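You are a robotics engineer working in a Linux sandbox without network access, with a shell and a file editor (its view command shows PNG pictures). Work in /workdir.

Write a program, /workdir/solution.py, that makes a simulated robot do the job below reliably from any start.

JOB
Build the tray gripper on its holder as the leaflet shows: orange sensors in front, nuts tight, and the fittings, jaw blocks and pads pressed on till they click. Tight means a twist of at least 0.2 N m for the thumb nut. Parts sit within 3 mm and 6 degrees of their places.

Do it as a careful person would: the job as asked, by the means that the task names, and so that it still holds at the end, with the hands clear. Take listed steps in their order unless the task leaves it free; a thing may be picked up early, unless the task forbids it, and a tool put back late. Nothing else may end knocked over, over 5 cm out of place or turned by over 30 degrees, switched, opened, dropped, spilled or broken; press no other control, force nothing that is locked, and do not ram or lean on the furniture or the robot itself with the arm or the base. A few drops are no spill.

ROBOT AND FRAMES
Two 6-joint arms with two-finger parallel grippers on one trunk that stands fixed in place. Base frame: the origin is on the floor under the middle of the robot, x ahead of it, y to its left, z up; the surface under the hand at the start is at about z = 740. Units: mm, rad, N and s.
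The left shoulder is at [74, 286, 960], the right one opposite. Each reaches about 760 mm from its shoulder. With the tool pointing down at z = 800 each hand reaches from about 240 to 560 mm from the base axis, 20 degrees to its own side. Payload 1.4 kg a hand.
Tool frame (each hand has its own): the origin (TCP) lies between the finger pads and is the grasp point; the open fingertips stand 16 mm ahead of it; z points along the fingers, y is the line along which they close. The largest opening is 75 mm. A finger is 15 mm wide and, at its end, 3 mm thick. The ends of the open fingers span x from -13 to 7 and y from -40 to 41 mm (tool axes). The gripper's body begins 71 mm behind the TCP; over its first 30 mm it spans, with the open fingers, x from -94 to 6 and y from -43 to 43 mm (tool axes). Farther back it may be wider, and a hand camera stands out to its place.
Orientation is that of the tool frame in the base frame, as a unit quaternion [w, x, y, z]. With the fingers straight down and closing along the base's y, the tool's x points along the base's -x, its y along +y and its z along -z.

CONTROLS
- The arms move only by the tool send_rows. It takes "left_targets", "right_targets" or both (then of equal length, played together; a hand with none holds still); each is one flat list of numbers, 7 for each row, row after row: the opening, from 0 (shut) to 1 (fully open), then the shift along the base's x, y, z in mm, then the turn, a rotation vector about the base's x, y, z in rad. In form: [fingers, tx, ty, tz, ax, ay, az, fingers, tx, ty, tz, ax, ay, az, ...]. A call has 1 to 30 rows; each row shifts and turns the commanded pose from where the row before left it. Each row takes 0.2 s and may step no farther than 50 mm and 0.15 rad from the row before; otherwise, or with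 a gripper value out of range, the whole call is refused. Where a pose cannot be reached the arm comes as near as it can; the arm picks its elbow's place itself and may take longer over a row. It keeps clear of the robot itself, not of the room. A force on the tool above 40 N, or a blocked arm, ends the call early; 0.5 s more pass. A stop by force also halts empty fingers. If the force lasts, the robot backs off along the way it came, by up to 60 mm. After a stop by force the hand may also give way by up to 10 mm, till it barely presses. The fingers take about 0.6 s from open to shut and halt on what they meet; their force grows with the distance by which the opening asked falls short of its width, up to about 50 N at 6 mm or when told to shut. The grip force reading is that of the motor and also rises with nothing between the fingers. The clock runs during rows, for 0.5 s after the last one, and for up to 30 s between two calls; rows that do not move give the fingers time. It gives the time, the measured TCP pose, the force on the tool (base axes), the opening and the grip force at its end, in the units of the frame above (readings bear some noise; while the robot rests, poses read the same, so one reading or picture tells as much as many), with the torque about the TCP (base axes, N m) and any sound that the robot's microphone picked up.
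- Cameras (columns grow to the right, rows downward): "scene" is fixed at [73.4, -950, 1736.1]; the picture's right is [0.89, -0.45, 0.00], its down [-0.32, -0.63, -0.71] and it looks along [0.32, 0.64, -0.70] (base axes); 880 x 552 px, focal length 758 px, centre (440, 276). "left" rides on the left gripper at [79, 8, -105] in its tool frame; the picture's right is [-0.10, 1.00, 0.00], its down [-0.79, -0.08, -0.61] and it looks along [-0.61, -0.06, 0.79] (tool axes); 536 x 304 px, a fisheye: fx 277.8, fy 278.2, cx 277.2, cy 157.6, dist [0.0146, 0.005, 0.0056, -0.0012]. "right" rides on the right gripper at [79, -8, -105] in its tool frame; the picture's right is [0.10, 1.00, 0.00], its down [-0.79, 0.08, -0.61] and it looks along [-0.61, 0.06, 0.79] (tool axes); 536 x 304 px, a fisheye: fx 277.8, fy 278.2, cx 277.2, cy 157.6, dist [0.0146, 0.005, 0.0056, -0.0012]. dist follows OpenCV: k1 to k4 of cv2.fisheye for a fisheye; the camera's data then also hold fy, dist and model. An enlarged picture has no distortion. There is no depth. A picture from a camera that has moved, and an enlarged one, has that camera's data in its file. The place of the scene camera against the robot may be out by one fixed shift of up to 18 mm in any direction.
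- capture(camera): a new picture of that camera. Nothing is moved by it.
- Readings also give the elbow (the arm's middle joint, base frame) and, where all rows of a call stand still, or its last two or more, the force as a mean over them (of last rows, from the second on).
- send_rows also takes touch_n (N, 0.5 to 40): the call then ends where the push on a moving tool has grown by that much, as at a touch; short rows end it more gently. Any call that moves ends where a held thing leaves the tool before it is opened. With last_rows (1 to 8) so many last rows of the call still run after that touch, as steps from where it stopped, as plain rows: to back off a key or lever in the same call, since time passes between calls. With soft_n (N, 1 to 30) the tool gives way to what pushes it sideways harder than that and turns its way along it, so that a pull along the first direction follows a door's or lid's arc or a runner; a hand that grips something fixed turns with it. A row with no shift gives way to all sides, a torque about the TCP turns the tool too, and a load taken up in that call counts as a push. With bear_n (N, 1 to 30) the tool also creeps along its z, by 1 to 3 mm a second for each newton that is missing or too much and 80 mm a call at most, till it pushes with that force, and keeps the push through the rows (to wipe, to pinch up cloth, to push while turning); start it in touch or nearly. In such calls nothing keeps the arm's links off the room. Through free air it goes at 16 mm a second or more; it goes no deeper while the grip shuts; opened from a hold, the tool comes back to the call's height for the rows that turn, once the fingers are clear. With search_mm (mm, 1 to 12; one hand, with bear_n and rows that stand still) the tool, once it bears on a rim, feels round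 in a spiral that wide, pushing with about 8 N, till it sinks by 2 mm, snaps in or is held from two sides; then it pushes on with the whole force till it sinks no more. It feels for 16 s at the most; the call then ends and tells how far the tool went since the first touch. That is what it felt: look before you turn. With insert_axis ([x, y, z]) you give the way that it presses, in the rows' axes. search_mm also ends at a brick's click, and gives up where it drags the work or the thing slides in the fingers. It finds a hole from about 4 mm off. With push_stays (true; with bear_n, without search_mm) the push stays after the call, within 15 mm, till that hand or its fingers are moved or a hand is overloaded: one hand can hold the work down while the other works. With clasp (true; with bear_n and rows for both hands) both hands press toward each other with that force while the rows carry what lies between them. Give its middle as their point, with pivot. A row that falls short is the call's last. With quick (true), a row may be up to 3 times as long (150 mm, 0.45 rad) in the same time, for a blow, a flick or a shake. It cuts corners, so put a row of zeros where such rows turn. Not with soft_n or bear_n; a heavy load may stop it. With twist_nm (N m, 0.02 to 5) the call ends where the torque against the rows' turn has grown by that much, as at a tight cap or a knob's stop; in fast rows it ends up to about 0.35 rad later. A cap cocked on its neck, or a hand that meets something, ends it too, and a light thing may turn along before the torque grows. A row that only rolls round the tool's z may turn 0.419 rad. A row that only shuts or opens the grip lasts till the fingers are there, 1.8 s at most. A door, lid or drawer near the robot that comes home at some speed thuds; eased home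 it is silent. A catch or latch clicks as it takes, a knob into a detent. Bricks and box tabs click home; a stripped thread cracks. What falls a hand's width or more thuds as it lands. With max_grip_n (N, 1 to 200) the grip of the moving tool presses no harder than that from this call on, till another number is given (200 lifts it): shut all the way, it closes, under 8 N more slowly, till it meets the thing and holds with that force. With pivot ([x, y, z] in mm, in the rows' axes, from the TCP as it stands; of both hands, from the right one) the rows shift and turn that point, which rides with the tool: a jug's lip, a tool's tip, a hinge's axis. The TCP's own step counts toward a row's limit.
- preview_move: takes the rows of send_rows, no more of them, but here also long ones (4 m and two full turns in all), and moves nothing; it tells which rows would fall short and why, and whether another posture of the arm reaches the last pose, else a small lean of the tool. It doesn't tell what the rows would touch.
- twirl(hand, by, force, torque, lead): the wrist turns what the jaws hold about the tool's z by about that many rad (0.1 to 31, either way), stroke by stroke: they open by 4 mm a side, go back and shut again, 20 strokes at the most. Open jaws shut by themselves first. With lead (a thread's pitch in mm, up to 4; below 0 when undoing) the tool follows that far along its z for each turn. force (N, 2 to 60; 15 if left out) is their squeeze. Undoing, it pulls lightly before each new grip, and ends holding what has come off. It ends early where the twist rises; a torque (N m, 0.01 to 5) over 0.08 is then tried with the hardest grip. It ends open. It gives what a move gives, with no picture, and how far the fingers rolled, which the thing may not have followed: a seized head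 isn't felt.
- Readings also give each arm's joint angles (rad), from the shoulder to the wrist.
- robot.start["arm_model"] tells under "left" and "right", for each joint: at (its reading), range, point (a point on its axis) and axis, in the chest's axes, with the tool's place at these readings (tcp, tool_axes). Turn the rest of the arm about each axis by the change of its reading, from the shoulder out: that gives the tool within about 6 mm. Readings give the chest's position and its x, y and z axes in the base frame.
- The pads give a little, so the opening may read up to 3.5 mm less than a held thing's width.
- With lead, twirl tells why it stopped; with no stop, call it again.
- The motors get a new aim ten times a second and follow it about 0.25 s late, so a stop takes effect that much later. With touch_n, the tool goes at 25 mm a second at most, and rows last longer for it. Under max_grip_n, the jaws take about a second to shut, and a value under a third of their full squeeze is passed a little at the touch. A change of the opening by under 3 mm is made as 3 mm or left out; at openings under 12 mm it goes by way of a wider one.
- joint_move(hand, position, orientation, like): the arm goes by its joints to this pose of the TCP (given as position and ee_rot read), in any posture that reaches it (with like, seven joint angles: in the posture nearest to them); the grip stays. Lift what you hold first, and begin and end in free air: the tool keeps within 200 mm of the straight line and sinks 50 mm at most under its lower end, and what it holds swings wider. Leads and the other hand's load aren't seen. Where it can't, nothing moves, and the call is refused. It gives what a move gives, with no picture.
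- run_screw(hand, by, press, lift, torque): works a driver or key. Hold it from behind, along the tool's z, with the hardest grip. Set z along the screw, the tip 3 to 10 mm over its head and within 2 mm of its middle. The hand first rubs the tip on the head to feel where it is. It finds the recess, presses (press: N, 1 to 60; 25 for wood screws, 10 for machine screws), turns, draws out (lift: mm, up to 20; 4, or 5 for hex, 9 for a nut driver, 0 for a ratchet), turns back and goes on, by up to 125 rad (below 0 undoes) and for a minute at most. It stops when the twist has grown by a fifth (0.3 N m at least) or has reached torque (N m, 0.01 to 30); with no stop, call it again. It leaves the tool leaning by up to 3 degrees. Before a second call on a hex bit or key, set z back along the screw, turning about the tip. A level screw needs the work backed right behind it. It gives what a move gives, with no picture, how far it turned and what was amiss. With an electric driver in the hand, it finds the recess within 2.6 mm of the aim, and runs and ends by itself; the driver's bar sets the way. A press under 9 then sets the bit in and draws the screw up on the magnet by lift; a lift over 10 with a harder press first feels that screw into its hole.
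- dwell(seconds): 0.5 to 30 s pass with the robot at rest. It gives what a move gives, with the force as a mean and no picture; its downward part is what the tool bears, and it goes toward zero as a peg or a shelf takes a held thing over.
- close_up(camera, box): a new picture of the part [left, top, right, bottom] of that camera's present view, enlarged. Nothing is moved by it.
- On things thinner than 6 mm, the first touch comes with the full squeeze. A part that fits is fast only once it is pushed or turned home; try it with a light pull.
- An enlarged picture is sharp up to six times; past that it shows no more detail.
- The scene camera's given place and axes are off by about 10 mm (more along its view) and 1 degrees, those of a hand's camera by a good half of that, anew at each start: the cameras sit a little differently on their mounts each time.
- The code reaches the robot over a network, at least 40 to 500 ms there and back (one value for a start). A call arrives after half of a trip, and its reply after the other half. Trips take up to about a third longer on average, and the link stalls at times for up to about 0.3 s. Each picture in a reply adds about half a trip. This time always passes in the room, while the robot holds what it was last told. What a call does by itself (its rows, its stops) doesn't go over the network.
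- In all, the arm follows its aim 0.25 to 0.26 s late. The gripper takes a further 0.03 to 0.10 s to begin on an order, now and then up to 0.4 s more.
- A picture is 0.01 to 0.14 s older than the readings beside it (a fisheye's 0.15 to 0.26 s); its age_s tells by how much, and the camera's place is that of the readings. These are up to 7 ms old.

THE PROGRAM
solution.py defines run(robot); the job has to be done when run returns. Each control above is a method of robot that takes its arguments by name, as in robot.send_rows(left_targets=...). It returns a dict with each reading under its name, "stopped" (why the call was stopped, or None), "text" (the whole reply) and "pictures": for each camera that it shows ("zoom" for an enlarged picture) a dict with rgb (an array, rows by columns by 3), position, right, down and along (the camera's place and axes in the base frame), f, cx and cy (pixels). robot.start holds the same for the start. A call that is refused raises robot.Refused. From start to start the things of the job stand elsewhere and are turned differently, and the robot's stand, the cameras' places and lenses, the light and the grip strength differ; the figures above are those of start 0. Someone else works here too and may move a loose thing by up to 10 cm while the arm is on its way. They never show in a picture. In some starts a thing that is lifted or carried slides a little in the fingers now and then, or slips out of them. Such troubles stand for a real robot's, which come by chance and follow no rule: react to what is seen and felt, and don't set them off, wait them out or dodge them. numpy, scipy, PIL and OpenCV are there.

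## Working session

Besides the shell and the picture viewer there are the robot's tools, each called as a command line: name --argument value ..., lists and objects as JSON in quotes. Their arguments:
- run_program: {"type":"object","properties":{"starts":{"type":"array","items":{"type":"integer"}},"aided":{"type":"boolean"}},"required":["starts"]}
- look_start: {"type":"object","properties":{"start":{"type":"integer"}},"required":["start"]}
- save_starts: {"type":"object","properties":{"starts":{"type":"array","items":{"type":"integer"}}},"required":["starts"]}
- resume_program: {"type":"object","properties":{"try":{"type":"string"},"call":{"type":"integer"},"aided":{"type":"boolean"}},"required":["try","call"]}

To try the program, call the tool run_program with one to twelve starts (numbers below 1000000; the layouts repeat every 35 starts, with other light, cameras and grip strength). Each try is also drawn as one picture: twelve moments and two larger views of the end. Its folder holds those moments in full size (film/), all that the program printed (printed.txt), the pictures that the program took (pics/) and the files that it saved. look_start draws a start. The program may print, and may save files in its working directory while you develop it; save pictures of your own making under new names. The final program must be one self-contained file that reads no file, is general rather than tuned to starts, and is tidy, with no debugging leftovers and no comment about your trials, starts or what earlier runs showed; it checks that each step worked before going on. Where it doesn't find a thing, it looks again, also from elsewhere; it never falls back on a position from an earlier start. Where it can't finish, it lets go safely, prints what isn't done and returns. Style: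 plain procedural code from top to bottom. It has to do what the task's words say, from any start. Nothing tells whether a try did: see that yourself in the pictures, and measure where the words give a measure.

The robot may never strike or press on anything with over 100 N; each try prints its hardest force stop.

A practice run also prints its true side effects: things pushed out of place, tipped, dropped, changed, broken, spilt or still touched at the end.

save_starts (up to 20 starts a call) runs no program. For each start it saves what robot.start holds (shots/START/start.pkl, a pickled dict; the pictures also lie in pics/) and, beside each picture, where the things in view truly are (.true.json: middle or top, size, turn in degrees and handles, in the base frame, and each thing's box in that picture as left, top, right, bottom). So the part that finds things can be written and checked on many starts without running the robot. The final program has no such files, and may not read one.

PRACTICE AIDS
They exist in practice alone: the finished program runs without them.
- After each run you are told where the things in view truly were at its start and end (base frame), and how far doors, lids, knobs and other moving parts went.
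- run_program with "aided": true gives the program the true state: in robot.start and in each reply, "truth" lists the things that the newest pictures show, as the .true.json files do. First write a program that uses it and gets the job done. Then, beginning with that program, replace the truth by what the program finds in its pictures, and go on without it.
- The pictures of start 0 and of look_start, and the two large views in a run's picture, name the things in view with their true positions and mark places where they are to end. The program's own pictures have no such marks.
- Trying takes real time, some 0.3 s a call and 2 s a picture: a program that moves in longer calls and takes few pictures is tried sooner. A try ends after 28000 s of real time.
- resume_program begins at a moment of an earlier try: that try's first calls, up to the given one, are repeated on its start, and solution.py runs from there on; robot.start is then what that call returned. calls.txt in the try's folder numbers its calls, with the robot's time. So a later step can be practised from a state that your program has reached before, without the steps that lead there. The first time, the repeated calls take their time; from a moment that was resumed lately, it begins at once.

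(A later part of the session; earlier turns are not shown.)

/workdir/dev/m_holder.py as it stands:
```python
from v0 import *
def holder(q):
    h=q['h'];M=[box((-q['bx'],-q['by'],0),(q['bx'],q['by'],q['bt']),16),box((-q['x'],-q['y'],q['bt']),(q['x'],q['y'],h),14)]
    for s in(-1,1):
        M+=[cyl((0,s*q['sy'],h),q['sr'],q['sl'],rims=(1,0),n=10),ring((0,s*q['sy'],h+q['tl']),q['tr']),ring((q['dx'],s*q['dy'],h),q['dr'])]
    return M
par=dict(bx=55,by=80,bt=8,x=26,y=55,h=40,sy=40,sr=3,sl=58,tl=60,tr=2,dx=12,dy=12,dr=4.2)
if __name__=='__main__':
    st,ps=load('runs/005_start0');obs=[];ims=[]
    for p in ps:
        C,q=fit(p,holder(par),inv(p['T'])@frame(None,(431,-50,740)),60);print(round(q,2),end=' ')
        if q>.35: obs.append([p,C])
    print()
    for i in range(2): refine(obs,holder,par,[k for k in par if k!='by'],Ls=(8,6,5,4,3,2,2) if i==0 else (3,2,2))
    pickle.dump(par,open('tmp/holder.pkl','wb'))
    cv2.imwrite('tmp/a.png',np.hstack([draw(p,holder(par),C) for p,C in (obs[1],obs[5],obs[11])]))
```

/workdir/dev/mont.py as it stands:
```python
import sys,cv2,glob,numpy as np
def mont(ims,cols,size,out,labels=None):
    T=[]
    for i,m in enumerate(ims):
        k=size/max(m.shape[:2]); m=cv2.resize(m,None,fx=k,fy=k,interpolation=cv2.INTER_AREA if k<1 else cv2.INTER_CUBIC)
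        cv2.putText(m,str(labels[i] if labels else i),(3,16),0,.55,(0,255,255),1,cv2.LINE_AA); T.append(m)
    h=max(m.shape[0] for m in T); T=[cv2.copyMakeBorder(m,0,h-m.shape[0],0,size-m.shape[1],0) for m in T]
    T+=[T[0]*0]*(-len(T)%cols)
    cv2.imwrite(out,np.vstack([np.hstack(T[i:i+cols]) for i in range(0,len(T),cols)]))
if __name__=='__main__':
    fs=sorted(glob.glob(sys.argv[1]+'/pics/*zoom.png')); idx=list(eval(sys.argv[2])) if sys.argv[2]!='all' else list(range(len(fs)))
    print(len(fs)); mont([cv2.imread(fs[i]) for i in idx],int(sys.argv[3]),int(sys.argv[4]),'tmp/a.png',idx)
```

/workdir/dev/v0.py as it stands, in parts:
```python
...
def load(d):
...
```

View /workdir/tmp/leaf.png

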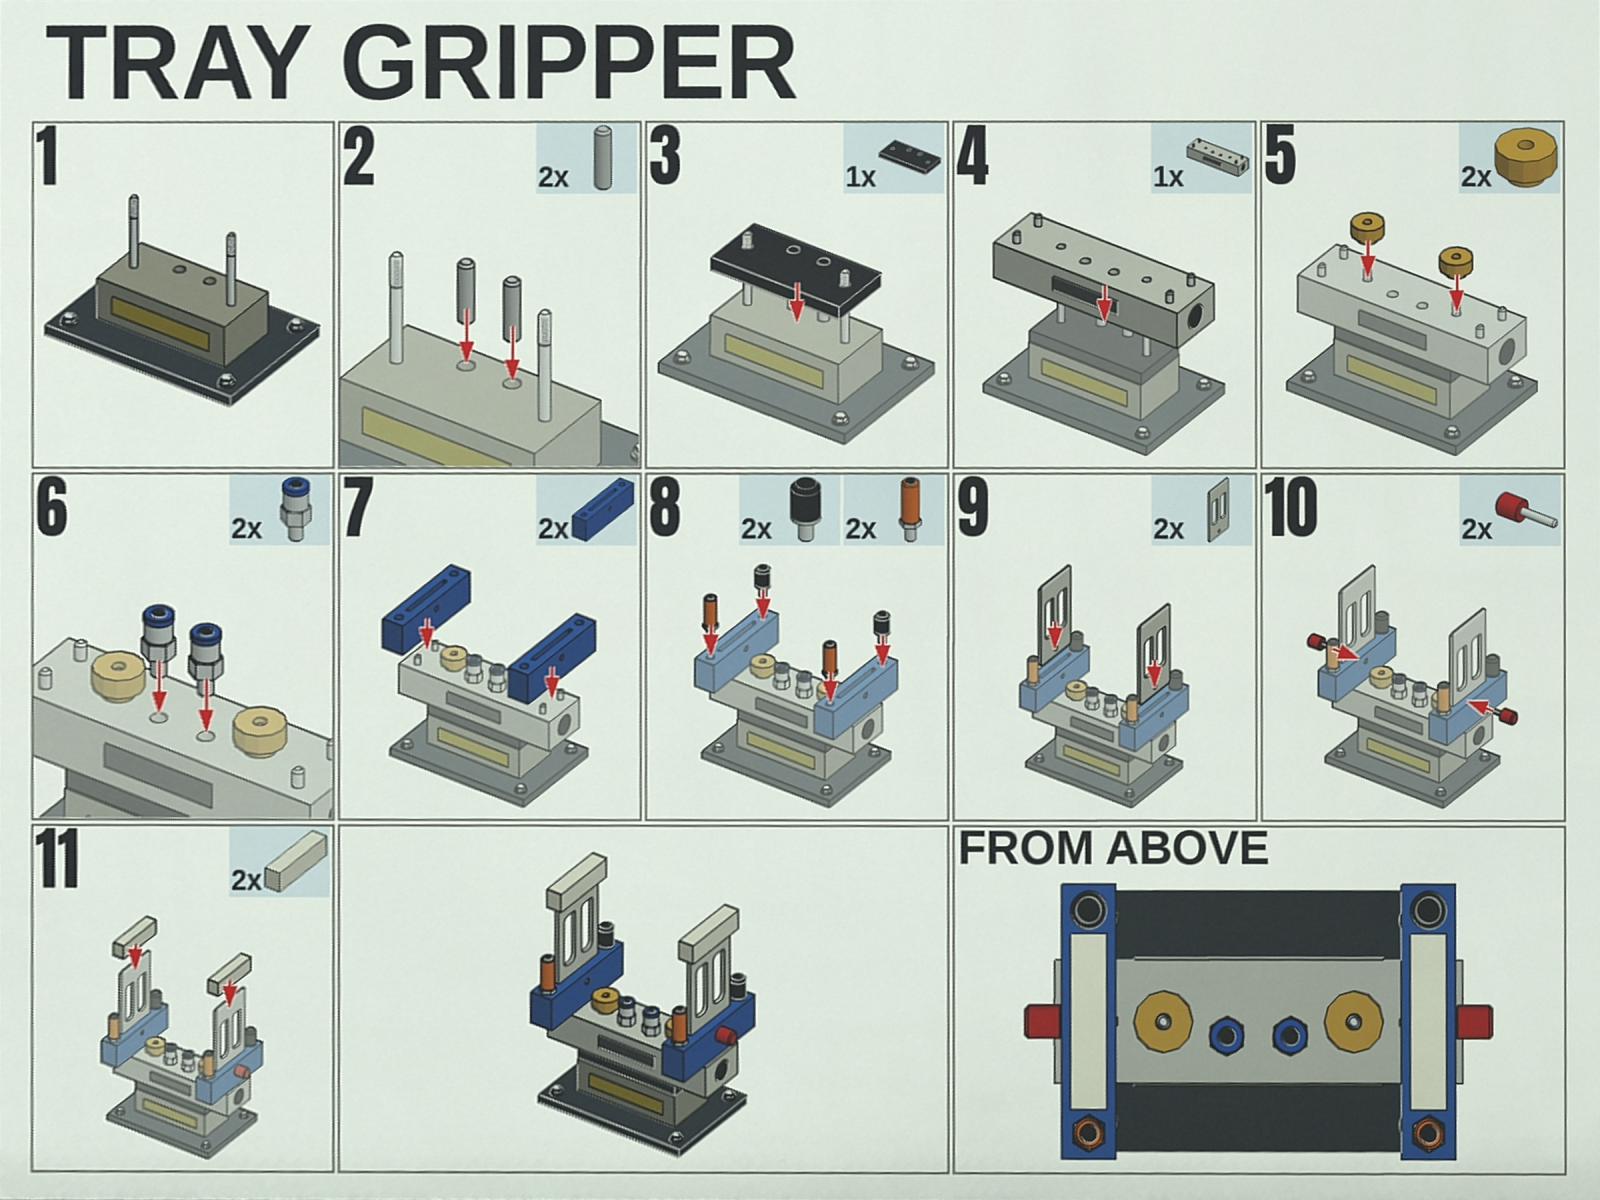

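View /workdir/start0/pics/000_scene.png

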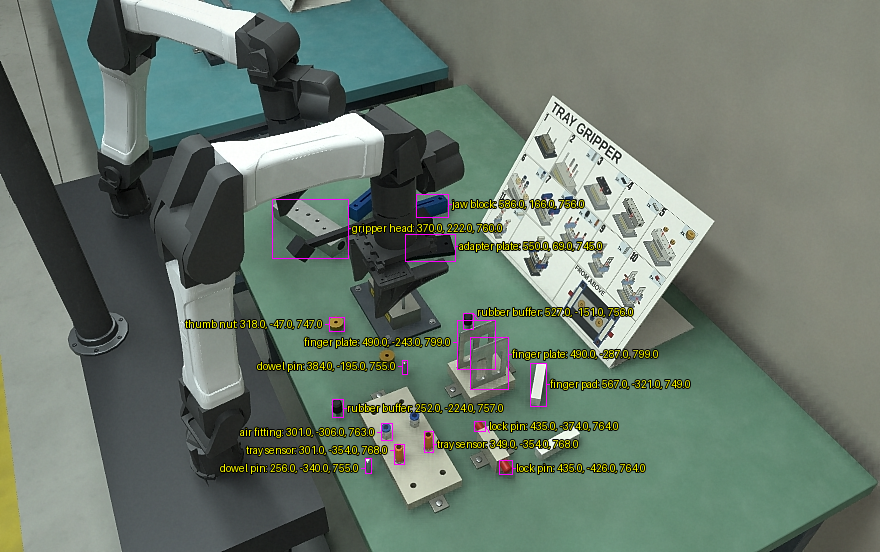

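```bash
cd /workdir; cat dev/lay.py; python3 dev/lay.py; cat dev/m_parts.py dev/m_fing.py dev/m_kin3.py; cat solution.py | tail -55
```

```text
import json,glob,cv2,numpy as np,pickle
ims=[]
for s in range(20):
    T={}
    for c in ('scene','left','right'):
        for t in json.load(open(f'shots/{s}/pics/000_{c}.true.json'))['things']:
            T[(t['name'],tuple(t['centre']))]=t
    st=pickle.load(open(f'shots/{s}/start.pkl','rb'))
    print(s,st['left_position'],st['right_position'],st['chest position'],st['pictures']['scene']['position'],st['pictures']['scene']['f'])
    print('   ','; '.join(f"{k[0]} {int(k[1][0])},{int(k[1][1])},{int(k[1][2])} y{int(t['yaw'])} t{t['tilt']}" for k,t in sorted(T.items())))
    ims.append(st['pictures']['scene']['rgb'][:,:,::-1])
for k in range(5):
    cv2.imwrite(f'tmp/lay{k}.png',np.vstack([np.hstack(ims[4*k:4*k+2]),np.hstack(ims[4*k+2:4*k+4])]))
0 [270.0, 45.0, 997.7] [319.4, -232.0, 997.7] [0.0, 0.0, 959.9] [  73.4 -950.  1736.1] 758.3
    adapter plate 550,69,745 y164 t0; air fitting 301,-306,763 y-90 t0; dowel pin 256,-340,755 y124 t0; dowel pin 384,-195,755 y56 t0; finger pad 567,-321,749 y140 t0; finger plate 490,-287,799 y-90 t2; finger plate 490,-243,799 y-90 t2; gripper head 370,222,760 y110 t0; jaw block 586,166,756 y-90 t0; lock pin 435,-426,764 y90 t92; lock pin 435,-374,764 y90 t92; rubber buffer 252,-224,757 y-43 t0; rubber buffer 527,-151,756 y-81 t0; thumb nut 318,-47,747 y-47 t0; tray sensor 301,-354,768 y-90 t0; tray sensor 349,-354,768 y-90 t0
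1 [318.0, 234.1, 997.8] [288.2, -422.1, 995.4] [0.0, 0.1, 959.9] [ 205.6  207.  1864.8] 616.9
    adapter plate 484,504,745 y-47 t0; air fitting 351,-156,763 y-90 t0; dowel pin 386,-2,755 y-171 t0; dowel pin 560,-353,755 y118 t0; finger pad 573,-185,749 y104 t0; finger plate 540,-137,799 y-90 t2; finger plate 540,-93,799 y-90 t2; gripper head 433,327,760 y-108 t0; jaw block 560,186,752 y-160 t90; lock pin 485,-276,764 y90 t92; lock pin 485,-224,764 y90 t92; rubber buffer 516,-336,757 y-105 t0; rubber buffer 564,-17,756 y-94 t0; thumb nut 307,183,747 y-176 t0; tray sensor 351,-204,768 y-90 t0; tray sensor 399,-204,768 y-90 t0
2 [314.0, 115.8, 997.8] [318.4, -233.2, 998.1] [0.2, 0.2, 960.0] [   22.7 -1029.6  1658. ] 758.3
    adapter plate 596,23,745 y-151 t0; air fitting 351,-256,763 y-90 t0; dowel pin 294,37,755 y69 t0; dowel pin 349,-51,755 y-63 t0; finger pad 607,-313,749 y-105 t0; finger plate 540,-237,799 y-90 t2; finger plate 540,-193,799 y-90 t2; gripper head 442,385,760 y97 t0; jaw block 495,236,756 y-67 t0; lock pin 485,-376,764 y90 t92; lock pin 485,-324,764 y90 t92; rubber buffer 475,-163,757 y-26 t0; rubber buffer 546,-128,756 y-173 t0; thumb nut 305,82,747 y-139 t0; tray sensor 351,-304,768 y-90 t0; tray sensor 399,-304,768 y-90 t0
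3 [303.2, 141.1, 997.8] [313.5, -116.6, 997.9] [0.1, -0.0, 959.9] [ 310.3  900.4 1396.6] 629.7
    adapter plate 344,410,745 y-93 t0; air fitting 301,-206,763 y-90 t0; dowel pin 512,-288,755 y-174 t0; dowel pin 628,-161,755 y-6 t0; finger pad 582,-283,749 y-97 t0; finger plate 490,-186,799 y-90 t2; finger plate 490,-143,799 y-90 t2; gripper head 367,258,760 y-171 t0; jaw block 593,206,752 y-7 t90; lock pin 435,-326,764 y90 t92; lock pin 435,-274,764 y90 t92; rubber buffer 554,-86,756 y79 t0; rubber buffer 588,-4,757 y-121 t0; thumb nut 258,159,747 y36 t0; tray sensor 301,-254,768 y-90 t0; tray sensor 349,-254,768 y-90 t0
4 [258.5, 88.1, 997.9] [294.3, -160.6, 997.5] [-0.1, -0.0, 960.0] [  91.7 -721.8 1473.5] 736.3
    adapter plate 481,344,745 y-93 t0; air fitting 301,-306,763 y-90 t0; dowel pin 271,-46,755 y162 t0; dowel pin 527,-82,755 y66 t0; finger pad 477,-322,749 y-89 t0; finger plate 490,-286,799 y-90 t2; finger plate 490,-243,799 y-90 t2; gripper head 320,190,760 y-98 t0; jaw block 510,86,752 y14 t90; lock pin 435,-426,764 y90 t92; lock pin 435,-374,764 y90 t92; rubber buffer 409,-164,757 y-11 t0; rubber buffer 668,-339,756 y107 t0; thumb nut 271,50,747 y-15 t0; tray sensor 301,-354,768 y-90 t0; tray sensor 349,-354,768 y-90 t0
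5 [290.8, 164.9, 997.7] [285.2, -423.8, 994.8] [-0.2, -0.1, 960.0] [ 383.5 -615.8 1591.4] 612.3
    adapter plate 427,452,745 y31 t0; air fitting 401,-156,763 y-90 t0; dowel pin 395,-42,755 y171 t0; dowel pin 503,-144,755 y-56 t0; finger pad 705,-231,749 y-93 t0; finger plate 590,-137,799 y-90 t2; finger plate 590,-93,799 y-90 t2; gripper head 600,238,760 y-173 t0; jaw block 595,359,756 y-115 t0; lock pin 535,-276,764 y90 t92; lock pin 535,-224,764 y90 t92; rubber buffer 355,103,756 y32 t0; rubber buffer 611,-262,757 y70 t0; thumb nut 358,183,747 y127 t0; tray sensor 401,-204,768 y-90 t0; tray sensor 449,-204,768 y-90 t0
6 [248.8, 111.7, 1022.2] [269.6, -448.6, 995.1] [0.1, -0.0, 960.3] [ -50.8   24.5 2147.3] 758.3
    adapter plate 452,284,745 y-86 t0; air fitting 351,-156,763 y-90 t0; dowel pin 306,-48,755 y-146 t0; dowel pin 450,-185,755 y-88 t0; finger pad 564,-221,749 y-97 t0; finger plate 540,-137,799 y-90 t2; finger plate 540,-93,799 y-90 t2; gripper head 352,430,760 y-82 t0; jaw block 587,264,752 y127 t90; lock pin 485,-276,764 y90 t92; lock pin 485,-224,764 y90 t92; rubber buffer 416,-28,757 y-76 t0; rubber buffer 419,-362,756 y-155 t0; thumb nut 325,100,747 y-120 t0; tray sensor 351,-204,768 y-90 t0; tray sensor 399,-204,768 y-90 t0
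7 [262.1, 79.3, 997.6] [235.6, -488.7, 1017.9] [-0.1, -0.1, 960.1] [-443.3 -995.9 1999.3] 758.3
    adapter plate 448,118,745 y179 t0; air fitting 301,-256,763 y-90 t0; dowel pin 395,-249,755 y-163 t0; dowel pin 439,-130,755 y86 t0; finger pad 567,-321,749 y-120 t0; finger plate 490,-237,799 y-90 t2; finger plate 490,-193,799 y-90 t2; gripper head 307,283,760 y-84 t0; jaw block 448,198,756 y-98 t0; lock pin 435,-376,764 y90 t92; lock pin 435,-324,764 y90 t92; rubber buffer 578,-110,756 y16 t0; rubber buffer 598,-172,757 y-60 t0; thumb nut 341,93,747 y142 t0; tray sensor 301,-304,768 y-90 t0; tray sensor 349,-304,768 y-90 t0
8 [270.2, 45.0, 997.8] [323.7, -225.6, 997.7] [0.2, 0.0, 959.9] [ 381.4  694.6 1479.9] 580.0
    adapter plate 451,301,745 y-79 t0; air fitting 301,-306,763 y-90 t0; dowel pin 360,-227,755 y-40 t0; dowel pin 473,65,755 y93 t0; finger pad 527,-352,749 y121 t0; finger plate 490,-287,799 y-90 t2; finger plate 490,-243,799 y-90 t2; gripper head 261,171,760 y88 t0; jaw block 504,151,752 y-36 t90; lock pin 435,-426,764 y90 t92; lock pin 435,-374,764 y90 t92; rubber buffer 362,-154,756 y161 t0; rubber buffer 418,-317,757 y-168 t0; thumb nut 403,66,747 y-42 t0; tray sensor 301,-354,768 y-90 t0; tray sensor 349,-354,768 y-90 t0
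9 [267.2, 61.0, 997.7] [302.4, -253.7, 997.7] [0.1, 0.1, 959.9] [ -40.8 -923.6 1744.9] 758.3
    adapter plate 561,116,745 y-67 t0; air fitting 301,-256,763 y-90 t0; dowel pin 316,-486,755 y-33 t0; dowel pin 517,-90,755 y99 t0; finger pad 613,-213,749 y-4 t0; finger plate 490,-236,799 y-90 t2; finger plate 490,-193,799 y-90 t2; gripper head 386,232,760 y88 t0; jaw block 492,214,756 y-96 t0; lock pin 435,-376,764 y90 t92; lock pin 435,-324,764 y90 t92; rubber buffer 236,-314,757 y-18 t0; rubber buffer 317,-158,751 y-179 t104; thumb nut 265,10,747 y63 t0; tray sensor 301,-304,768 y-90 t0; tray sensor 349,-304,768 y-90 t0
10 [313.5, 115.2, 997.9] [332.9, -212.7, 997.8] [0.1, 0.1, 960.1] [ 258.5 -901.1 1139.5] 758.3
    adapter plate 359,277,745 y-89 t0; air fitting 301,-256,763 y-90 t0; dowel pin 283,-15,755 y-13 t0; dowel pin 406,-257,755 y-18 t0; finger pad 664,-205,749 y-76 t0; finger plate 490,-237,799 y-90 t2; finger plate 490,-193,799 y-90 t2; gripper head 267,205,760 y-85 t0; jaw block 492,203,752 y-50 t90; lock pin 435,-376,764 y90 t92; lock pin 435,-324,764 y90 t92; rubber buffer 253,-210,757 y84 t0; rubber buffer 590,-426,756 y145 t0; thumb nut 341,92,747 y-68 t0; tray sensor 301,-304,768 y-90 t0; tray sensor 349,-304,768 y-90 t0
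11 [249.3, 111.0, 1026.0] [265.7, -457.3, 997.1] [-0.1, -0.1, 960.0] [ 197.6  707.6 1366.9] 581.9
    adapter plate 412,328,745 y-51 t0; air fitting 351,-206,763 y-90 t0; dowel pin 424,-123,755 y110 t0; dowel pin 489,-182,755 y-125 t0; finger pad 651,-228,749 y106 t0; finger plate 540,-186,799 y-90 t2; finger plate 540,-143,799 y-90 t2; gripper head 517,162,760 y174 t0; jaw block 667,233,756 y-96 t0; lock pin 485,-274,764 y90 t92; rubber buffer 305,-290,757 y-63 t0; rubber buffer 326,-90,756 y159 t0; thumb nut 346,114,747 y-71 t0; thumb nut 372,37,747 y-4 t0; tray sensor 351,-254,768 y-90 t0; tray sensor 399,-254,768 y-90 t0
12 [262.4, 76.6, 998.0] [238.0, -486.6, 996.6] [-0.1, -0.1, 960.1] [ 218.9  -14.4 1826.3] 518.8
    adapter plate 402,235,745 y87 t0; air fitting 301,-256,763 y-90 t0; dowel pin 509,-94,755 y-59 t0; dowel pin 559,-23,755 y143 t0; finger pad 611,-263,749 y-77 t0; finger plate 490,-236,799 y-90 t2; finger plate 490,-193,799 y-90 t2; gripper head 291,289,760 y-68 t0; jaw block 510,85,752 y36 t90; lock pin 435,-376,764 y90 t92; lock pin 435,-324,764 y90 t92; rubber buffer 272,-420,757 y-159 t0; rubber buffer 591,-143,756 y108 t0; thumb nut 276,54,747 y56 t0; tray sensor 301,-304,768 y-90 t0; tray sensor 349,-304,768 y-90 t0
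13 [269.2, 52.3, 996.9] [315.9, -237.1, 997.7] [-0.2, -0.1, 959.9] [ 189.8 -379.5 1780.7] 581.0
    adapter plate 382,145,745 y124 t0; air fitting 301,-256,763 y-90 t0; dowel pin 299,-412,755 y38 t0; dowel pin 304,5,755 y-43 t0; finger pad 624,-197,749 y-114 t0; finger plate 490,-237,799 y-90 t2; finger plate 490,-193,799 y-90 t2; gripper head 267,224,760 y-79 t0; jaw block 521,86,752 y-21 t90; lock pin 435,-376,764 y90 t92; lock pin 435,-324,764 y90 t92; rubber buffer 401,-131,756 y-8 t0; rubber buffer 470,-475,757 y-111 t0; thumb nut 255,-2,747 y-67 t0; tray sensor 301,-304,768 y-90 t0; tray sensor 349,-304,768 y-90 t0
14 [268.5, 52.3, 997.6] [239.0, -491.3, 997.7] [0.1, 0.0, 959.9] [ 425.8  534.8 1566.5] 576.8
    adapter plate 491,234,745 y-97 t0; air fitting 401,-306,763 y-90 t0; dowel pin 486,-502,755 y161 t0; dowel pin 698,-488,755 y-164 t0; finger pad 612,-332,749 y-63 t0; finger plate 590,-287,799 y-90 t2; finger plate 590,-243,799 y-90 t2; gripper head 403,149,760 y-91 t0; jaw block 625,99,752 y-10 t90; lock pin 535,-426,764 y90 t92; lock pin 535,-374,764 y90 t92; rubber buffer 352,-369,756 y8 t0; rubber buffer 524,-161,757 y115 t0; thumb nut 467,88,747 y-177 t0; tray sensor 401,-354,768 y-90 t0; tray sensor 449,-354,768 y-90 t0
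15 [267.5, 57.5, 997.8] [224.0, -498.5, 1026.8] [0.2, -0.0, 960.2] [ 278.9 -962.9 1102.6] 704.2
    adapter plate 558,-17,745 y66 t0; air fitting 301,-256,763 y-90 t0; dowel pin 229,66,755 y-61 t0; dowel pin 278,-436,755 y-24 t0; finger pad 594,-268,749 y-157 t0; finger plate 490,-237,799 y-90 t2; finger plate 490,-193,799 y-90 t2; gripper head 344,273,760 y-93 t0; jaw block 439,150,752 y140 t90; lock pin 435,-376,764 y90 t92; lock pin 435,-324,764 y90 t92; rubber buffer 340,-436,756 y-14 t0; rubber buffer 721,-395,757 y-27 t0; thumb nut 322,122,747 y-136 t0; tray sensor 301,-304,768 y-90 t0; tray sensor 349,-304,768 y-90 t0
16 [282.0, 177.4, 997.8] [272.6, -443.5, 995.0] [0.0, -0.0, 959.9] [  77.  -408.1 1663.9] 595.3
    adapter plate 493,397,745 y75 t0; air fitting 351,-206,763 y-90 t0; dowel pin 341,179,755 y61 t0; dowel pin 351,127,755 y-133 t0; finger pad 567,-254,749 y-79 t0; finger plate 540,-186,799 y-90 t2; finger plate 540,-143,799 y-90 t2; gripper head 325,327,760 y87 t0; jaw block 589,34,752 y179 t90; lock pin 485,-326,764 y90 t92; lock pin 485,-274,764 y90 t92; rubber buffer 365,-419,756 y-38 t0; rubber buffer 484,-147,757 y-22 t0; thumb nut 425,192,747 y-87 t0; tray sensor 351,-254,768 y-90 t0; tray sensor 399,-254,768 y-90 t0
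17 [258.4, 85.6, 998.1] [257.3, -467.5, 1018.6] [0.0, 0.0, 959.9] [ 250.6  699.1 1412.4] 610.2
    adapter plate 561,147,745 y-65 t0; air fitting 351,-206,763 y-90 t0; dowel pin 377,-24,755 y-87 t0; dowel pin 643,6,755 y134 t0; finger pad 598,-268,749 y-83 t0; finger plate 540,-187,799 y-90 t2; finger plate 540,-143,799 y-90 t2; gripper head 379,249,760 y27 t0; jaw block 582,262,756 y-93 t0; lock pin 485,-274,764 y90 t92; rubber buffer 450,-242,756 y-28 t0; rubber buffer 712,-202,757 y79 t0; thumb nut 349,141,747 y115 t0; thumb nut 390,42,747 y128 t0; tray sensor 351,-254,768 y-90 t0; tray sensor 399,-254,768 y-90 t0
18 [307.2, 247.2, 997.5] [270.4, -36.8, 997.8] [0.3, 0.0, 960.0] [-178.6 -865.  2180.3] 758.3
    adapter plate 388,324,745 y162 t0; air fitting 301,-106,763 y-90 t0; dowel pin 245,-106,755 y154 t0; dowel pin 398,-309,755 y46 t0; finger pad 523,-184,749 y-82 t0; finger plate 490,-86,799 y-90 t2; finger plate 490,-43,799 y-90 t2; gripper head 340,464,760 y176 t0; jaw block 530,248,752 y-178 t90; lock pin 435,-226,764 y90 t92; lock pin 435,-174,764 y90 t92; rubber buffer 251,110,756 y-151 t0; rubber buffer 632,-246,757 y148 t0; thumb nut 295,276,747 y-77 t0; tray sensor 301,-154,768 y-90 t0; tray sensor 349,-154,768 y-90 t0
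19 [301.7, 141.9, 998.3] [278.5, -433.8, 994.3] [-0.2, -0.0, 959.9] [ 275.6 -567.8 1617.4] 724.0
    adapter plate 684,168,745 y-136 t0; air fitting 401,-106,763 y-90 t0; dowel pin 524,262,755 y159 t0; dowel pin 550,-280,755 y81 t0; finger pad 639,-130,749 y117 t0; finger plate 590,-87,799 y-90 t2; finger plate 590,-43,799 y-90 t2; gripper head 418,418,760 y142 t0; jaw block 692,332,756 y-79 t0; lock pin 535,-226,764 y90 t92; lock pin 535,-174,764 y90 t92; rubber buffer 351,-92,756 y164 t0; rubber buffer 503,-198,760 y-71 t0; thumb nut 449,175,747 y-79 t0; tray sensor 401,-154,768 y-90 t0; tray sensor 449,-154,768 y-90 t0
from kin0 import *
from mont import mont
from m_holder import holder
import sys
def head(q):
    h=q['h'];M=[box((-q['x'],-90,0),(q['x'],90,h),14)]
    for s in(-1,1):
        M+=[ring((0,s*q['sy'],h),q['sr']),ring((q['px'],s*q['py'],h),q['pr'])]
        for t in(-1,1): M+=[cyl((t*q['jx'],s*q['jy'],h),q['jr'],q['jl'],n=4,rims=(1,0)),ring((t*q['jx'],s*q['jy'],h+q['jt']+.3),q['jtr'],n=8)]
    return M
def adapter(q):
    M=[box((-q['x'],-55,0),(q['x'],55,q['h']),12)]
    for s in(-1,1): M+=[ring((0,s*q['sy'],q['h']),q['sr']),ring((q['dx'],s*q['dy'],q['h']),q['dr'])]
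    return M
def jaw(q):
    h=q['h'];M=[box((-58,-q['y'],0),(58,q['y'],h),12)]
    for s in(-1,1): M+=[ring((s*q['hx'],0,h),q['hr']),ring((0,s*q['y'],q['lz']),q['lr'],1,s),ring((s*q['jx'],0,0),q['jr'],2,-1),line((-q['sx'],s*q['sy'],h),(q['sx'],s*q['sy'],h),(0,0,1),10),line((s*q['sx'],-q['sy'],h),(s*q['sx'],q['sy'],h),(0,0,1),3)]
    return M
def pad(q): return [box((-37,-q['y'],0),(37,q['y'],q['h']),12)]
def rack(q):
    h=q['h'];M=[box((-q['x'],-q['y'],0),(q['x'],q['y'],h),14)]
    for s in(-1,1):
        M+=[ring((s*24,t*72,h),q['hr']) for t in(-1,1)]
        M+=[cyl((s*24,-24,h+6),q['sr'],q['sl']-6,rims=(0,1)),ring((s*24,-24,h+q['st']),q['sd']),cyl((s*24,24,h+q['f0']),q['fr'],q['f1']-q['f0']),ring((s*24,24,h+q['ft']),q['fd']),cyl((s*24,24,h+10),q['br'],7,rims=(0,0))]
    return M
def stand(q):
    h=q['h'];M=[box((-q['x'],-q['y'],0),(q['x'],q['y'],h),12)]
    return M
def plate(q):
    M=[box((-32,-q['t'],20),(32,q['t'],110),12)]
    for f in(-1,1):
        for s in(-1,1):
            y=f*q['t'];n=(0,f,0)
            M+=[line((s*x,y,q['z0']+6),(s*x,y,q['z1']-6),n,8) for x in(q['x0'],q['x1'])]+[line((s*(q['x0']+6),y,z),(s*(q['x1']-6),y,z),n,3) for z in(q['z0'],q['z1'])]
    return M
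def block(q):
    M=[box((-q['x'],-q['y'],0),(q['x'],q['y'],q['h']),10),cyl((0,q['y'],q['z']),q['r'],q['e']-q['y'],1,rims=(0,1)),cyl((0,-q['e'],q['z']),q['r'],q['e']-q['y'],1,rims=(1,0))]
    return M
def dowel(q): return [cyl((0,0,0),4,q['l'],n=14),ring((0,0,q['t']),q['tr'])]
def buffer(q): return [cyl((0,0,0),q['r'],q['z'],rims=(1,0)),cyl((0,0,q['z']),8,q['z2']-q['z']),cyl((0,0,q['z2']),8,q['z3']-q['z2'],rims=(0,1)),ring((0,0,33),q['tr'])]
def nut(q): return [cyl((0,0,q['z']),12.75,15-q['z']),ring((0,0,15),q['r'])]
def yaw(a): return rv([0,0,np.radians(a)])
D={'head':(head,dict(x=26,h=32,sy=42,sr=3.5,px=-6,py=13.5,pr=4.2,jx=15.5,jy=74.5,jr=3,jl=7.5,jt=8.8,jtr=1.8),'gripper head'),
'adapter':(adapter,dict(x=26,h=10,sy=42,sr=3.5,dx=15,dy=13,dr=4.3),'adapter plate'),
'jaw':(jaw,dict(y=12,h=32,hx=47,hr=4.2,lz=21.5,lr=3,jx=16,jr=3.2,sx=32.5,sy=2.5),'jaw block'),
'pad':(pad,dict(y=8,h=19),'finger pad'),'dowel':(dowel,dict(l=29,t=31,tr=2.4),'dowel pin'),
'buffer':(buffer,dict(r=4,z=14,z2=15.5,z3=30.5,tr=6),'rubber buffer'),'nut':(nut,dict(z=4,r=3.4),'thumb nut'),
'rack':(rack,dict(x=46,y=96,h=18,hr=4.2,sr=6,sl=32,st=34,sd=3.5,f0=18,f1=21,ft=22,fr=7,fd=3.5,br=6.5),(24,24)),
'stand':(stand,dict(x=42,y=42,h=24),(189,89)),'plate':(plate,dict(t=2,x0=5,x1=23,z0=32,z1=84),(189,111)),'block':(block,dict(x=11,y=32,h=36,z=24,r=7,e=45),(134,-46)),
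'holder':(holder,dict(bx=54.7,by=80,bt=8.5,x=27,y=55,h=40.6,sy=42,sr=2.9,sl=55,tl=58,tr=2,dx=15,dy=13,dr=4.2),(130,304))}
runs=[load('runs/006_start3'),load('runs/006_start12')]
ims=[];lab=[]
for name in sys.argv[1:]:
    b,par,who=D[name];obs=[]
    for st,ps in runs:
        s=np.min([t['centre'] for t in st['truth'] if t['name']=='tray sensor'],0)
        if isinstance(who,str):
            Ts=[]
            for t in st['truth']:
                if t['name']!=who: continue
                if t['tilt']>45: Ts+=[frame(yaw(t['yaw']+a)@rv([g*np.pi/2,0,0]),t['centre'])@frame(None,(0,0,-16)) for a in(0,90) for g in(-1,1)]
                else: Ts.append(frame(yaw(t['yaw']+90),[*t['centre'][:2],740]))
        else: Ts=[frame(None,(s[0]+who[0],s[1]+who[1],740+4*(name=='plate')))]
        for p in ps:
            best=None
            for T in Ts:
                C=inv(p['T'])@T;X=ap(C,[[0,0,15]]);u=proj(p,X)[0]
                if X[0,2]<0 or np.abs(u-268).max()>130 or X[0,2]>330: continue
                try: C,q=fit(p,b(par),C,70,sig=(8,8,8,.04,.04,.06),Ls=(14,10,7,5,4,3,3))
                except Exception as e: continue
                if best is None or q>best[0]: best=(q,C)
            if best and best[0]>.3: obs.append([p,best[1]])
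    print(name,len(obs),end=': ');refine(obs,b,par,[k for k in par if k!='by'],Ls=(6,5,5,4,4,3,3,2,2))
    for p,C in obs[:1]+obs[-1:]: ims.append(draw(p,b(par),C));lab.append(name)
mont(ims,4,440,'tmp/a.png',lab)
from kin0 import *
from mont import mont
st,ps=load('runs/006_start15');ps=ps[12:]
def fing(q,g):
    M=[]
    for s in(-1,1):
        o=lambda x,y,z:(x,s*(g+y),z)
        M+=[line(o(6,q['t0'],13),o(6,q['t1'],-8),(1,0,-1),10),line(o(6,q['t2'],-16),o(6,q['t3'],-45),(1,0,-1),12)]
        if g>20: M+=[line(o(-3,q['y'],16),o(3,q['y'],16),(1,0,-1),4),line(o(q['x0'],q['y'],13),o(q['x1'],q['y'],-15),(1,0,-1),12)]
    return M
q=dict(t0=2.7,t1=5.8,t2=8.3,t3=20,x0=-9,x1=-36,y=0,**{f'p{i}':0. for i in range(6)})
def C(p,q): return inv(p['T'])@tcp(p['r'],'right')@tw([q[f'p{i}']*(1 if i<3 else .01) for i in range(6)])
p=ps[0];C0,_=fit(p,fing(q,37.6),C(p,q),40,sig=(5,5,5,.01,.01,.01));x=lg(inv(C(p,q))@C0)
for i in range(6): q[f'p{i}']=x[i]*(1 if i<3 else 100)
keys=[k for k in q if k!='y']
for L in(10,8,6,4,3,3,2,2):
    A=[];b=[]
    for p in ps:
        prep(p);g=p['r']['right_finger_gap']/2;P,u,n,V=view(p,fing(q,g),C(p,q));off,s_=edges(p,u[V],n[V],L);r,ok=pick(off,s_,np.zeros(V.sum()),L);w=ok/(1+(r/(L/3))**2)
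        K=[]
        for k in keys:
            q2=dict(q);q2[k]+=.01;K.append(((view(p,fing(q2,g),C(p,q2))[1]-u)*n).sum(1)[V]/.01)
        A.append(np.array(K).T*w[:,None]);b.append(r*w)
    A=np.vstack(A);b=np.concatenate(b);W=np.diag([1. if k in('p3','p4','p5') else .01 for k in keys])
    d=np.linalg.solve(A.T@A+W,A.T@b-W@[q[k]*(k in('p3','p4','p5')) for k in keys])
    for k,v in zip(keys,d): q[k]+=v
print({k:round(float(v),2) for k,v in q.items()},b.std(),[p['r']['right_finger_gap'] for p in ps])
mont([draw(p,fing(q,p['r']['right_finger_gap']/2),C(p,q)) for p in ps],4,400,'tmp/a.png')
# leaflet and shelf, from the scene camera of start 0 corrected on the holder
st,ps=load('runs/005_start0');c=st['pictures']['scene'];T=camT(c)
def ray(u,f,cx,cy): return T[:3,:3]@[(u[0]-cx)/f,(u[1]-cy)/f,1]
rs=[ray(u,1443.4,135.4,363.6) for u in[[350,20],[657,260],[457,537],[209,271]]];o=T[:3,3]
B=[o+r*(741-o[2])/r[2] for r in rs[2:]]
t=np.linalg.lstsq(np.c_[rs[1],-rs[0]],B[0]-B[1],rcond=None)[0];print('bottom',np.round(B),'top',np.round(o+rs[1]*t[0]),np.round(o+rs[0]*t[1]))
from m_holder import holder
for s,us in((3,[(1417-880,675-552),(1470-880,982-552),(1701-880,987-552),(1475-880,1018-552)]),(9,[(1293-880,440),(1122-880,500),(1293-880,464)]),(0,[(325,508),(330,533)])):
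    c=pickle.load(open(f'shots/{s}/start.pkl','rb'))['pictures']['scene'];T=camT(c);o=T[:3,3]
    for u in us:
        r=ray(u,c['f'],c['cx'],c['cy']);print(s,u,[np.round(o+r*(z-o[2])/r[2])[:2].tolist() for z in(840,860,880,900)])
from kin0 import *
np.set_printoptions(precision=2,suppress=True,linewidth=200)
out=pickle.load(open('tmp/kin.pkl','rb'))
def tau(c,q):
    T,ps,axs=fk(c,q,True);W=ap(T,[-43.7,0,-166])
    ms=[((ps[1]+ps[2])/2,1.4,2),((ps[2]+ps[3])/2,1.,3),(ps[3],.45,4),(ps[4],.4,5),(ap(T,[-40,0,-100]),.9,6)]
    return np.array([sum(m*9.81e-3*axs[j]@np.cross(p-ps[j],[0,0,-1]) for p,m,l in ms if l>j) for j in range(6)])
for (run,h),(c,X,H,D) in out.items():
    if len(D)<9: continue
    ts=np.array([tau(c,d[0]) for d in D]);qs=np.array([d[0] for d in D]);dr=np.clip(np.vstack([qs[:1]*0,np.diff(qs,axis=0)])/.01,-1,1)
    for mode in('off','off+k','off+k+sgn','off+k+sgn+dir'):
        def res(x):
            r=[]
            for (q,C,k,w),t,di in zip(D,ts,dr):
                dq=x[:6]+('k' in mode)*x[6:12]*t+('sgn' in mode)*x[12:18]*np.tanh(t/.05)+('dir' in mode)*x[18:24]*di
                O=frame(None,np.add(H,(-106*k,-280*k,0))+[x[30+2*k],x[31+2*k],0])
                e=lg(inv(O)@fk(c,q+np.radians(dq))@X@tw(np.r_[x[24:27],np.radians(x[27:30])])@C)
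                r+=[*e[:3]/.5,*np.degrees(e[3:])/.15]
            return np.r_[r,x[:6]/2,x[6:12]/[1,.15,.15,.5,.5,.5],x[12:24]/.5,x[24:27]/5,x[27:30]/.7,x[30:]/1]
        s=least_squares(res,np.zeros(34));x=s.x;r=s.fun[:6*len(D)].reshape(-1,6)*[.5,.5,.5,.15,.15,.15]
        print(run[-8:],h,mode,'rms',r.std(0))
    print('   off',x[:6],'k',x[6:12],'sgn',x[12:18],'dir',x[18:24],'mount',x[24:30])
def run(robot):
    init(robot)
    try: main(robot)
    finally: pickle.dump(LOG,open('log.pkl','wb'))
def ik(h,p,R):
    s=1 if h=='right' else -1
    W=p+R@[-43.7,0,-166.3]-[60,-300*s,960]; a1=np.arctan2(W[1],W[0]); e=np.array([np.cos(a1),np.sin(a1),0]); n=np.array([-e[1],e[0],0]); z=R[:,2]
    a5=np.arcsin(z@n); a4=np.arctan2(z@e,z[2])%(2*np.pi); r=W@e-20-74*np.sin(a4); u=W[2]-74*np.cos(a4)
    c=(r*r+u*u-264**2-252.3**2)/(2*264*252.3)
    if abs(c)>1: return None
    b=np.arccos(c); a2=np.arctan2(r,u)-np.arctan2(252.3*np.sin(b),264+252.3*np.cos(b))
    y0=n-z*(z@n); y0/=np.linalg.norm(y0); a6=np.arctan2(np.cross(y0,R[:,1])@z,y0@R[:,1])
    q=np.array([a1*s,a2,b+.2402,a4-a2-b-.2402,a5,a6])
    return q if .5<q[2]<2.9 and abs(q[3])<1.45 and abs(a5)<1.4 and abs(a6)<1.95 else None
def look(h,P,dist,azs,half,tilts=(0,10,20,30,40,50)):
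    P=np.array(P,float)
    for az in azs:
        for t in tilts:
            R=tool(az,-t); p=P+R@(np.array([.61,0,-.79])*dist*.9+[.3*dist,0,0]*np.array(-1.)*0+[0,0,-.25*dist])
            if ik(h,p,R) is not None and p[2]>800:
                go(h,p,R); zoom(h,P,half); break
def go(h,p,R):
    p0,R0=S[h]; top=905
    if np.linalg.norm(p-p0)>90 and min(p[2],p0[2])<top:
        m=(p+p0)/2; m[2]=max(top,m[2]); sh=np.array([60,-300 if h=='right' else 300,0]); d=(m-sh)[:2]; m[:2]=sh[:2]+d*min(1,480/np.linalg.norm(d))
        a=p0.copy(); a[2]=max(a[2],top-25); move(h,a,R0,rest=0)
        b=p.copy(); b[2]=max(b[2],top-25); move(h,b,R,rest=0)
    move(h,p,R,rest=2)
def main(robot):
    T=robot.start['truth']
    s=np.min([t['centre'] for t in T if t['name']=='tray sensor'],0); H=np.array([s[0]+130,s[1]+304,770.])
    if robot.start['pictures']['scene']['position'][2]<1200:
        c=robot.start['pictures']['scene']['position']
        for g in(1,0):
            for R in (tool(0),tool(-90),tool(90)):
                p=np.array([c[0],-330,1000.]) if True else 0
                if ik('right',p,R) is None: print('no'); continue
                move('right',p,R,g=g,rest=3); zoom('scene',p+R@[-20,0,-110],150); zoom('scene',p+R@[-20,0,-30],62)
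        for g in (1,.6,.3,0):
            move('right',p,tool(0),g=g,rest=3); zoom('right',p,70)
        return
    for h,o,sg in(('right','left',1),('left','right',-1)):
        move(o,[300,sg*380,1000],tool(0))
        look(h,H,130,[0,30*sg,60*sg,90*sg,30*sg,-30*sg],100,(15,25,35))
        look(h,H,110,[90*sg,60*sg,30*sg,0],100,(35,45))
        if h=='right':
            look(h,s+[24,0,-5],130,[0,60,-50],125); look(h,s+[24,24,0],70,[0,-60],48,(25,35))
            look(h,s+[189,89,25],130,[0,70,-60],75,(20,30,40)); look(h,s+[134,-46,0],80,[0,70,-60],55,(20,30,40))
        done=set()
        for t in T:
            c=np.array(t['centre']); n=t['name']
            if n in done or n in('tray sensor','air fitting','lock pin','finger plate') or (c[1]>H[1])!=(h=='left'): continue
            done.add(n); r=max(t['size'])*.55+6; az=np.degrees(np.arctan2(c[1]+300*sg,c[0]-60))
            look(h,c,max(70,1.1*r),[az,az+55,az-55],r,(10,20,30,40))
        move(h,S[h][0]+[-40,0,90],S[h][1]); move(h,[330,-sg*300,990],tool(0))
```

```bash
cd /workdir; python3 dev/mont.py runs/006_start15 all 8 250; python3 -c "
import pickle
s=pickle.load(open('shots/0/start.pkl','rb'))
print(s.keys()); print(s['arm_model']); print(s['text'][:1500])
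for k,p in s['pictures'].items(): print(k,{a:b for a,b in p.items() if a!='rgb'})
"
```

```text
16
dict_keys(['stopped', 'text', 'clock', 'left_position', 'left_ee_rot', 'left_force', 'left_torque', 'left_finger_gap', 'left_gripper_force', 'left_joint angles', 'left_elbow', 'right_position', 'right_ee_rot', 'right_force', 'right_torque', 'right_finger_gap', 'right_gripper_force', 'right_joint angles', 'right_elbow', 'chest position', 'chest axes', 'pictures', 'arm_model'])
{'left': {'at': [0.78871, 0.34558, 0.0, 1.34739, 1.4481, 1.57324, 0.78662], 'range': [[-2.58309, 3.01942], [-1.53589, 2.05949], [0.0, 0.0], [0.03491, 3.05433], [-1.53589, 1.53589], [0.03491, 3.10669], [-2.05949, 2.05949]], 'point': [[60.0, 300.0, -40.9], [74.1, 285.8, 0.0], [74.1, 285.8, 0.0], [137.1, 222.4, 248.4], [313.6, 44.6, 278.1], [341.5, 16.6, 204.1], [313.7, 44.7, 168.8]], 'axis': [[0.0, 0.0, -1.0], [0.7095, 0.7047, 0.0], [0.0, 0.0, 0.0], [0.7095, 0.7047, 0.0], [0.7095, 0.7047, 0.0], [0.7047, -0.7095, 0.0006], [-0.0021, -0.0013, 1.0]], 'slides': [False, False, False, False, False, False, False], 'tcp': [270.0, 44.9, 37.7], 'tool_axes': [[-1.0, 0.0021, -0.0021], [0.0021, 1.0, 0.0014], [0.0021, 0.0013, -1.0]]}, 'right': {'at': [0.21852, 0.14853, 0.0, 1.59488, 1.39749, 1.56731, 0.21677], 'range': [[-2.58309, 3.01942], [-1.53589, 2.05949], [0.0, 0.0], [0.03491, 3.05433], [-1.53589, 1.53589], [0.03491, 3.10669], [-2.05949, 2.05949]], 'point': [[60.0, -300.0, -40.9], [79.5, -295.6, 0.0], [79.5, -295.6, 0.0], [117.6, -287.2, 261.1], [363.3, -232.6, 278.1], [401.9, -224.1, 204.1], [363.4, -232.5, 168.8]], 'axis': [[0.0, 0.0, 1.0], [-0.2168, 0.9762, 0.0], [0.0, 0.0, 0.0], [-0.2168, 0.9762, 0.0], [-0.2168, 0.9762, 0.0], [-0.9762, -0.2168, -0.0006], [-0.0001, 0.0036, -1.0]], 'slides': [False, False, False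, False, False, False, False], 'tcp': [319.4, -232.1, 37.8], 'tool_axes': [[-1.0, -0.0018, 0.0001], [-0.0018, 1.0, 0.0036], [-0.0001, 0.0036, -1.0]]}}
clock: 0.0
left_position: [270.0, 45.0, 997.7]
left_ee_rot: [0.001, 0.001, 1.0, 0.001]
left_force: [0.4, 0.4, 0.6]
left_torque: [0.02, 0.06, 0.02]
left_finger_gap: 75.2
left_gripper_force: 0.2
left_joint angles: [0.789, 0.346, 0.0, 1.347, 1.449, 1.573, 0.787]
left_elbow: [137.0, 222.0, 1208.0]
right_position: [319.4, -232.0, 997.7]
right_ee_rot: [0.0, -0.001, 1.0, 0.002]
right_force: [0.6, -0.1, -0.2]
right_torque: [-0.01, -0.03, -0.01]
right_finger_gap: 75.2
right_gripper_force: 0.1
right_joint angles: [0.218, 0.148, 0.0, 1.595, 1.398, 1.567, 0.216]
right_elbow: [117.9, -287.0, 1221.0]
chest position: [0.0, 0.0, 959.9]
chest axes: [[1.0, 0.0, 0.0], [0.0, 1.0, 0.0], [0.0, 0.0, 1.0]]
scene {'position': array([  73.4, -950. , 1736.1]), 'right': array([ 0.8932, -0.4496,  0.    ]), 'down': array([-0.3155, -0.6267, -0.7125]), 'along': array([ 0.3203,  0.6365, -0.7016]), 'f': 758.3, 'cx': 440.0, 'cy': 276.0, 'age_s': 0.051}
right {'position': array([ 239.8, -240.8, 1103. ]), 'right': array([-0.0996,  0.9951,  0.0044]), 'down': array([0.7871, 0.0761, 0.6123]), 'along': array([ 0.6089,  0.0644, -0.7906]), 'f': 277.8, 'cx': 277.2, 'cy': 157.6, 'fy': 278.2, 'dist': array([ 0.0146,  0.005 ,  0.0056, -0.0012]), 'model': 'fisheye', 'age_s': 0.2}
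left {'position': array([ 191.4,   52.3, 1102.2]), 'right': array([0.099 , 0.9951, 0.0023]), 'down': array([ 0.7857, -0.0795,  0.6134]), 'along': array([ 0.6106, -0.059 , -0.7897]), 'f': 277.8, 'cx': 277.2, 'cy': 157.6, 'fy': 278.2, 'dist': array([ 0.0146,  0.005 ,  0.0056, -0.0012]), 'model': 'fisheye', 'age_s': 0.248}
```

View /workdir/tmp/a.png

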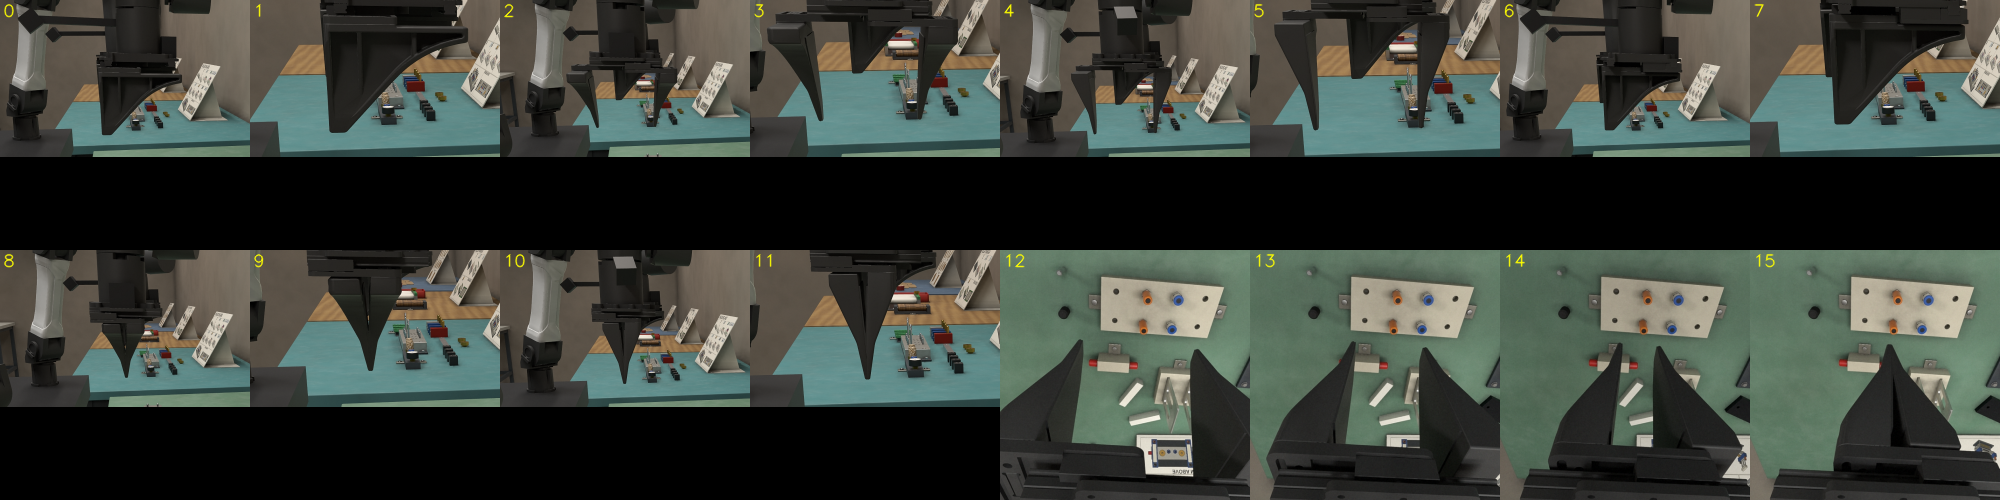

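```bash
cd /workdir; python3 dev/mont.py runs/006_start3 all 8 250; cp tmp/a.png tmp/b.png;  python3 dev/mont.py runs/006_start12 all 8 250; nproc; free -g; python3 -c "import numpy,scipy,cv2;print(numpy.__version__,scipy.__version__,cv2.__version__)"; python3 -V; which gcc cc g++; python3 -c "import numba" ; python3 -c "import mujoco"; ps aux --sort=-%cpu | head -5
```

```text
48
50
2
               total        used        free      shared  buff/cache   available
Mem:               3           0           3           0           0           3
Swap:              0           0           0
2.3.5 1.16.1 4.12.0
Python 3.13.15
USER       PID %CPU %MEM    VSZ   RSS TTY      STAT START   TIME COMMAND
root         1  0.4  0.3  64792 12804 ?        S<Ll 17:04   0:11 /process_api --firecracker-init --addr 0.0.0.0:2024 --max-ws-buffer-size 32768 --block-local-connections --log-vsock-port 5002 --control-vsock-port 5001 --listen-vsock-port 2024 --tcp-readiness-only --auth-required
root      1309  0.2  0.0      0     0 ?        I    17:32   0:02 [kdamond.0]
root      1314  0.0  0.0      0     0 ?        I    17:32   0:00 [kworker/0:2-events]which: no gcc in (/usr/local/sbin:/usr/local/bin:/usr/sbin:/usr/bin:/sbin:/bin)
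which: no cc in (/usr/local/sbin:/usr/local/bin:/usr/sbin:/usr/bin:/sbin:/bin)
which: no g++ in (/usr/local/sbin:/usr/local/bin:/usr/sbin:/usr/bin:/sbin:/bin)
Traceback (most recent call last):
  File "<string>", line 1, in <module>
    import numba
ModuleNotFoundError: No module named 'numba'
```

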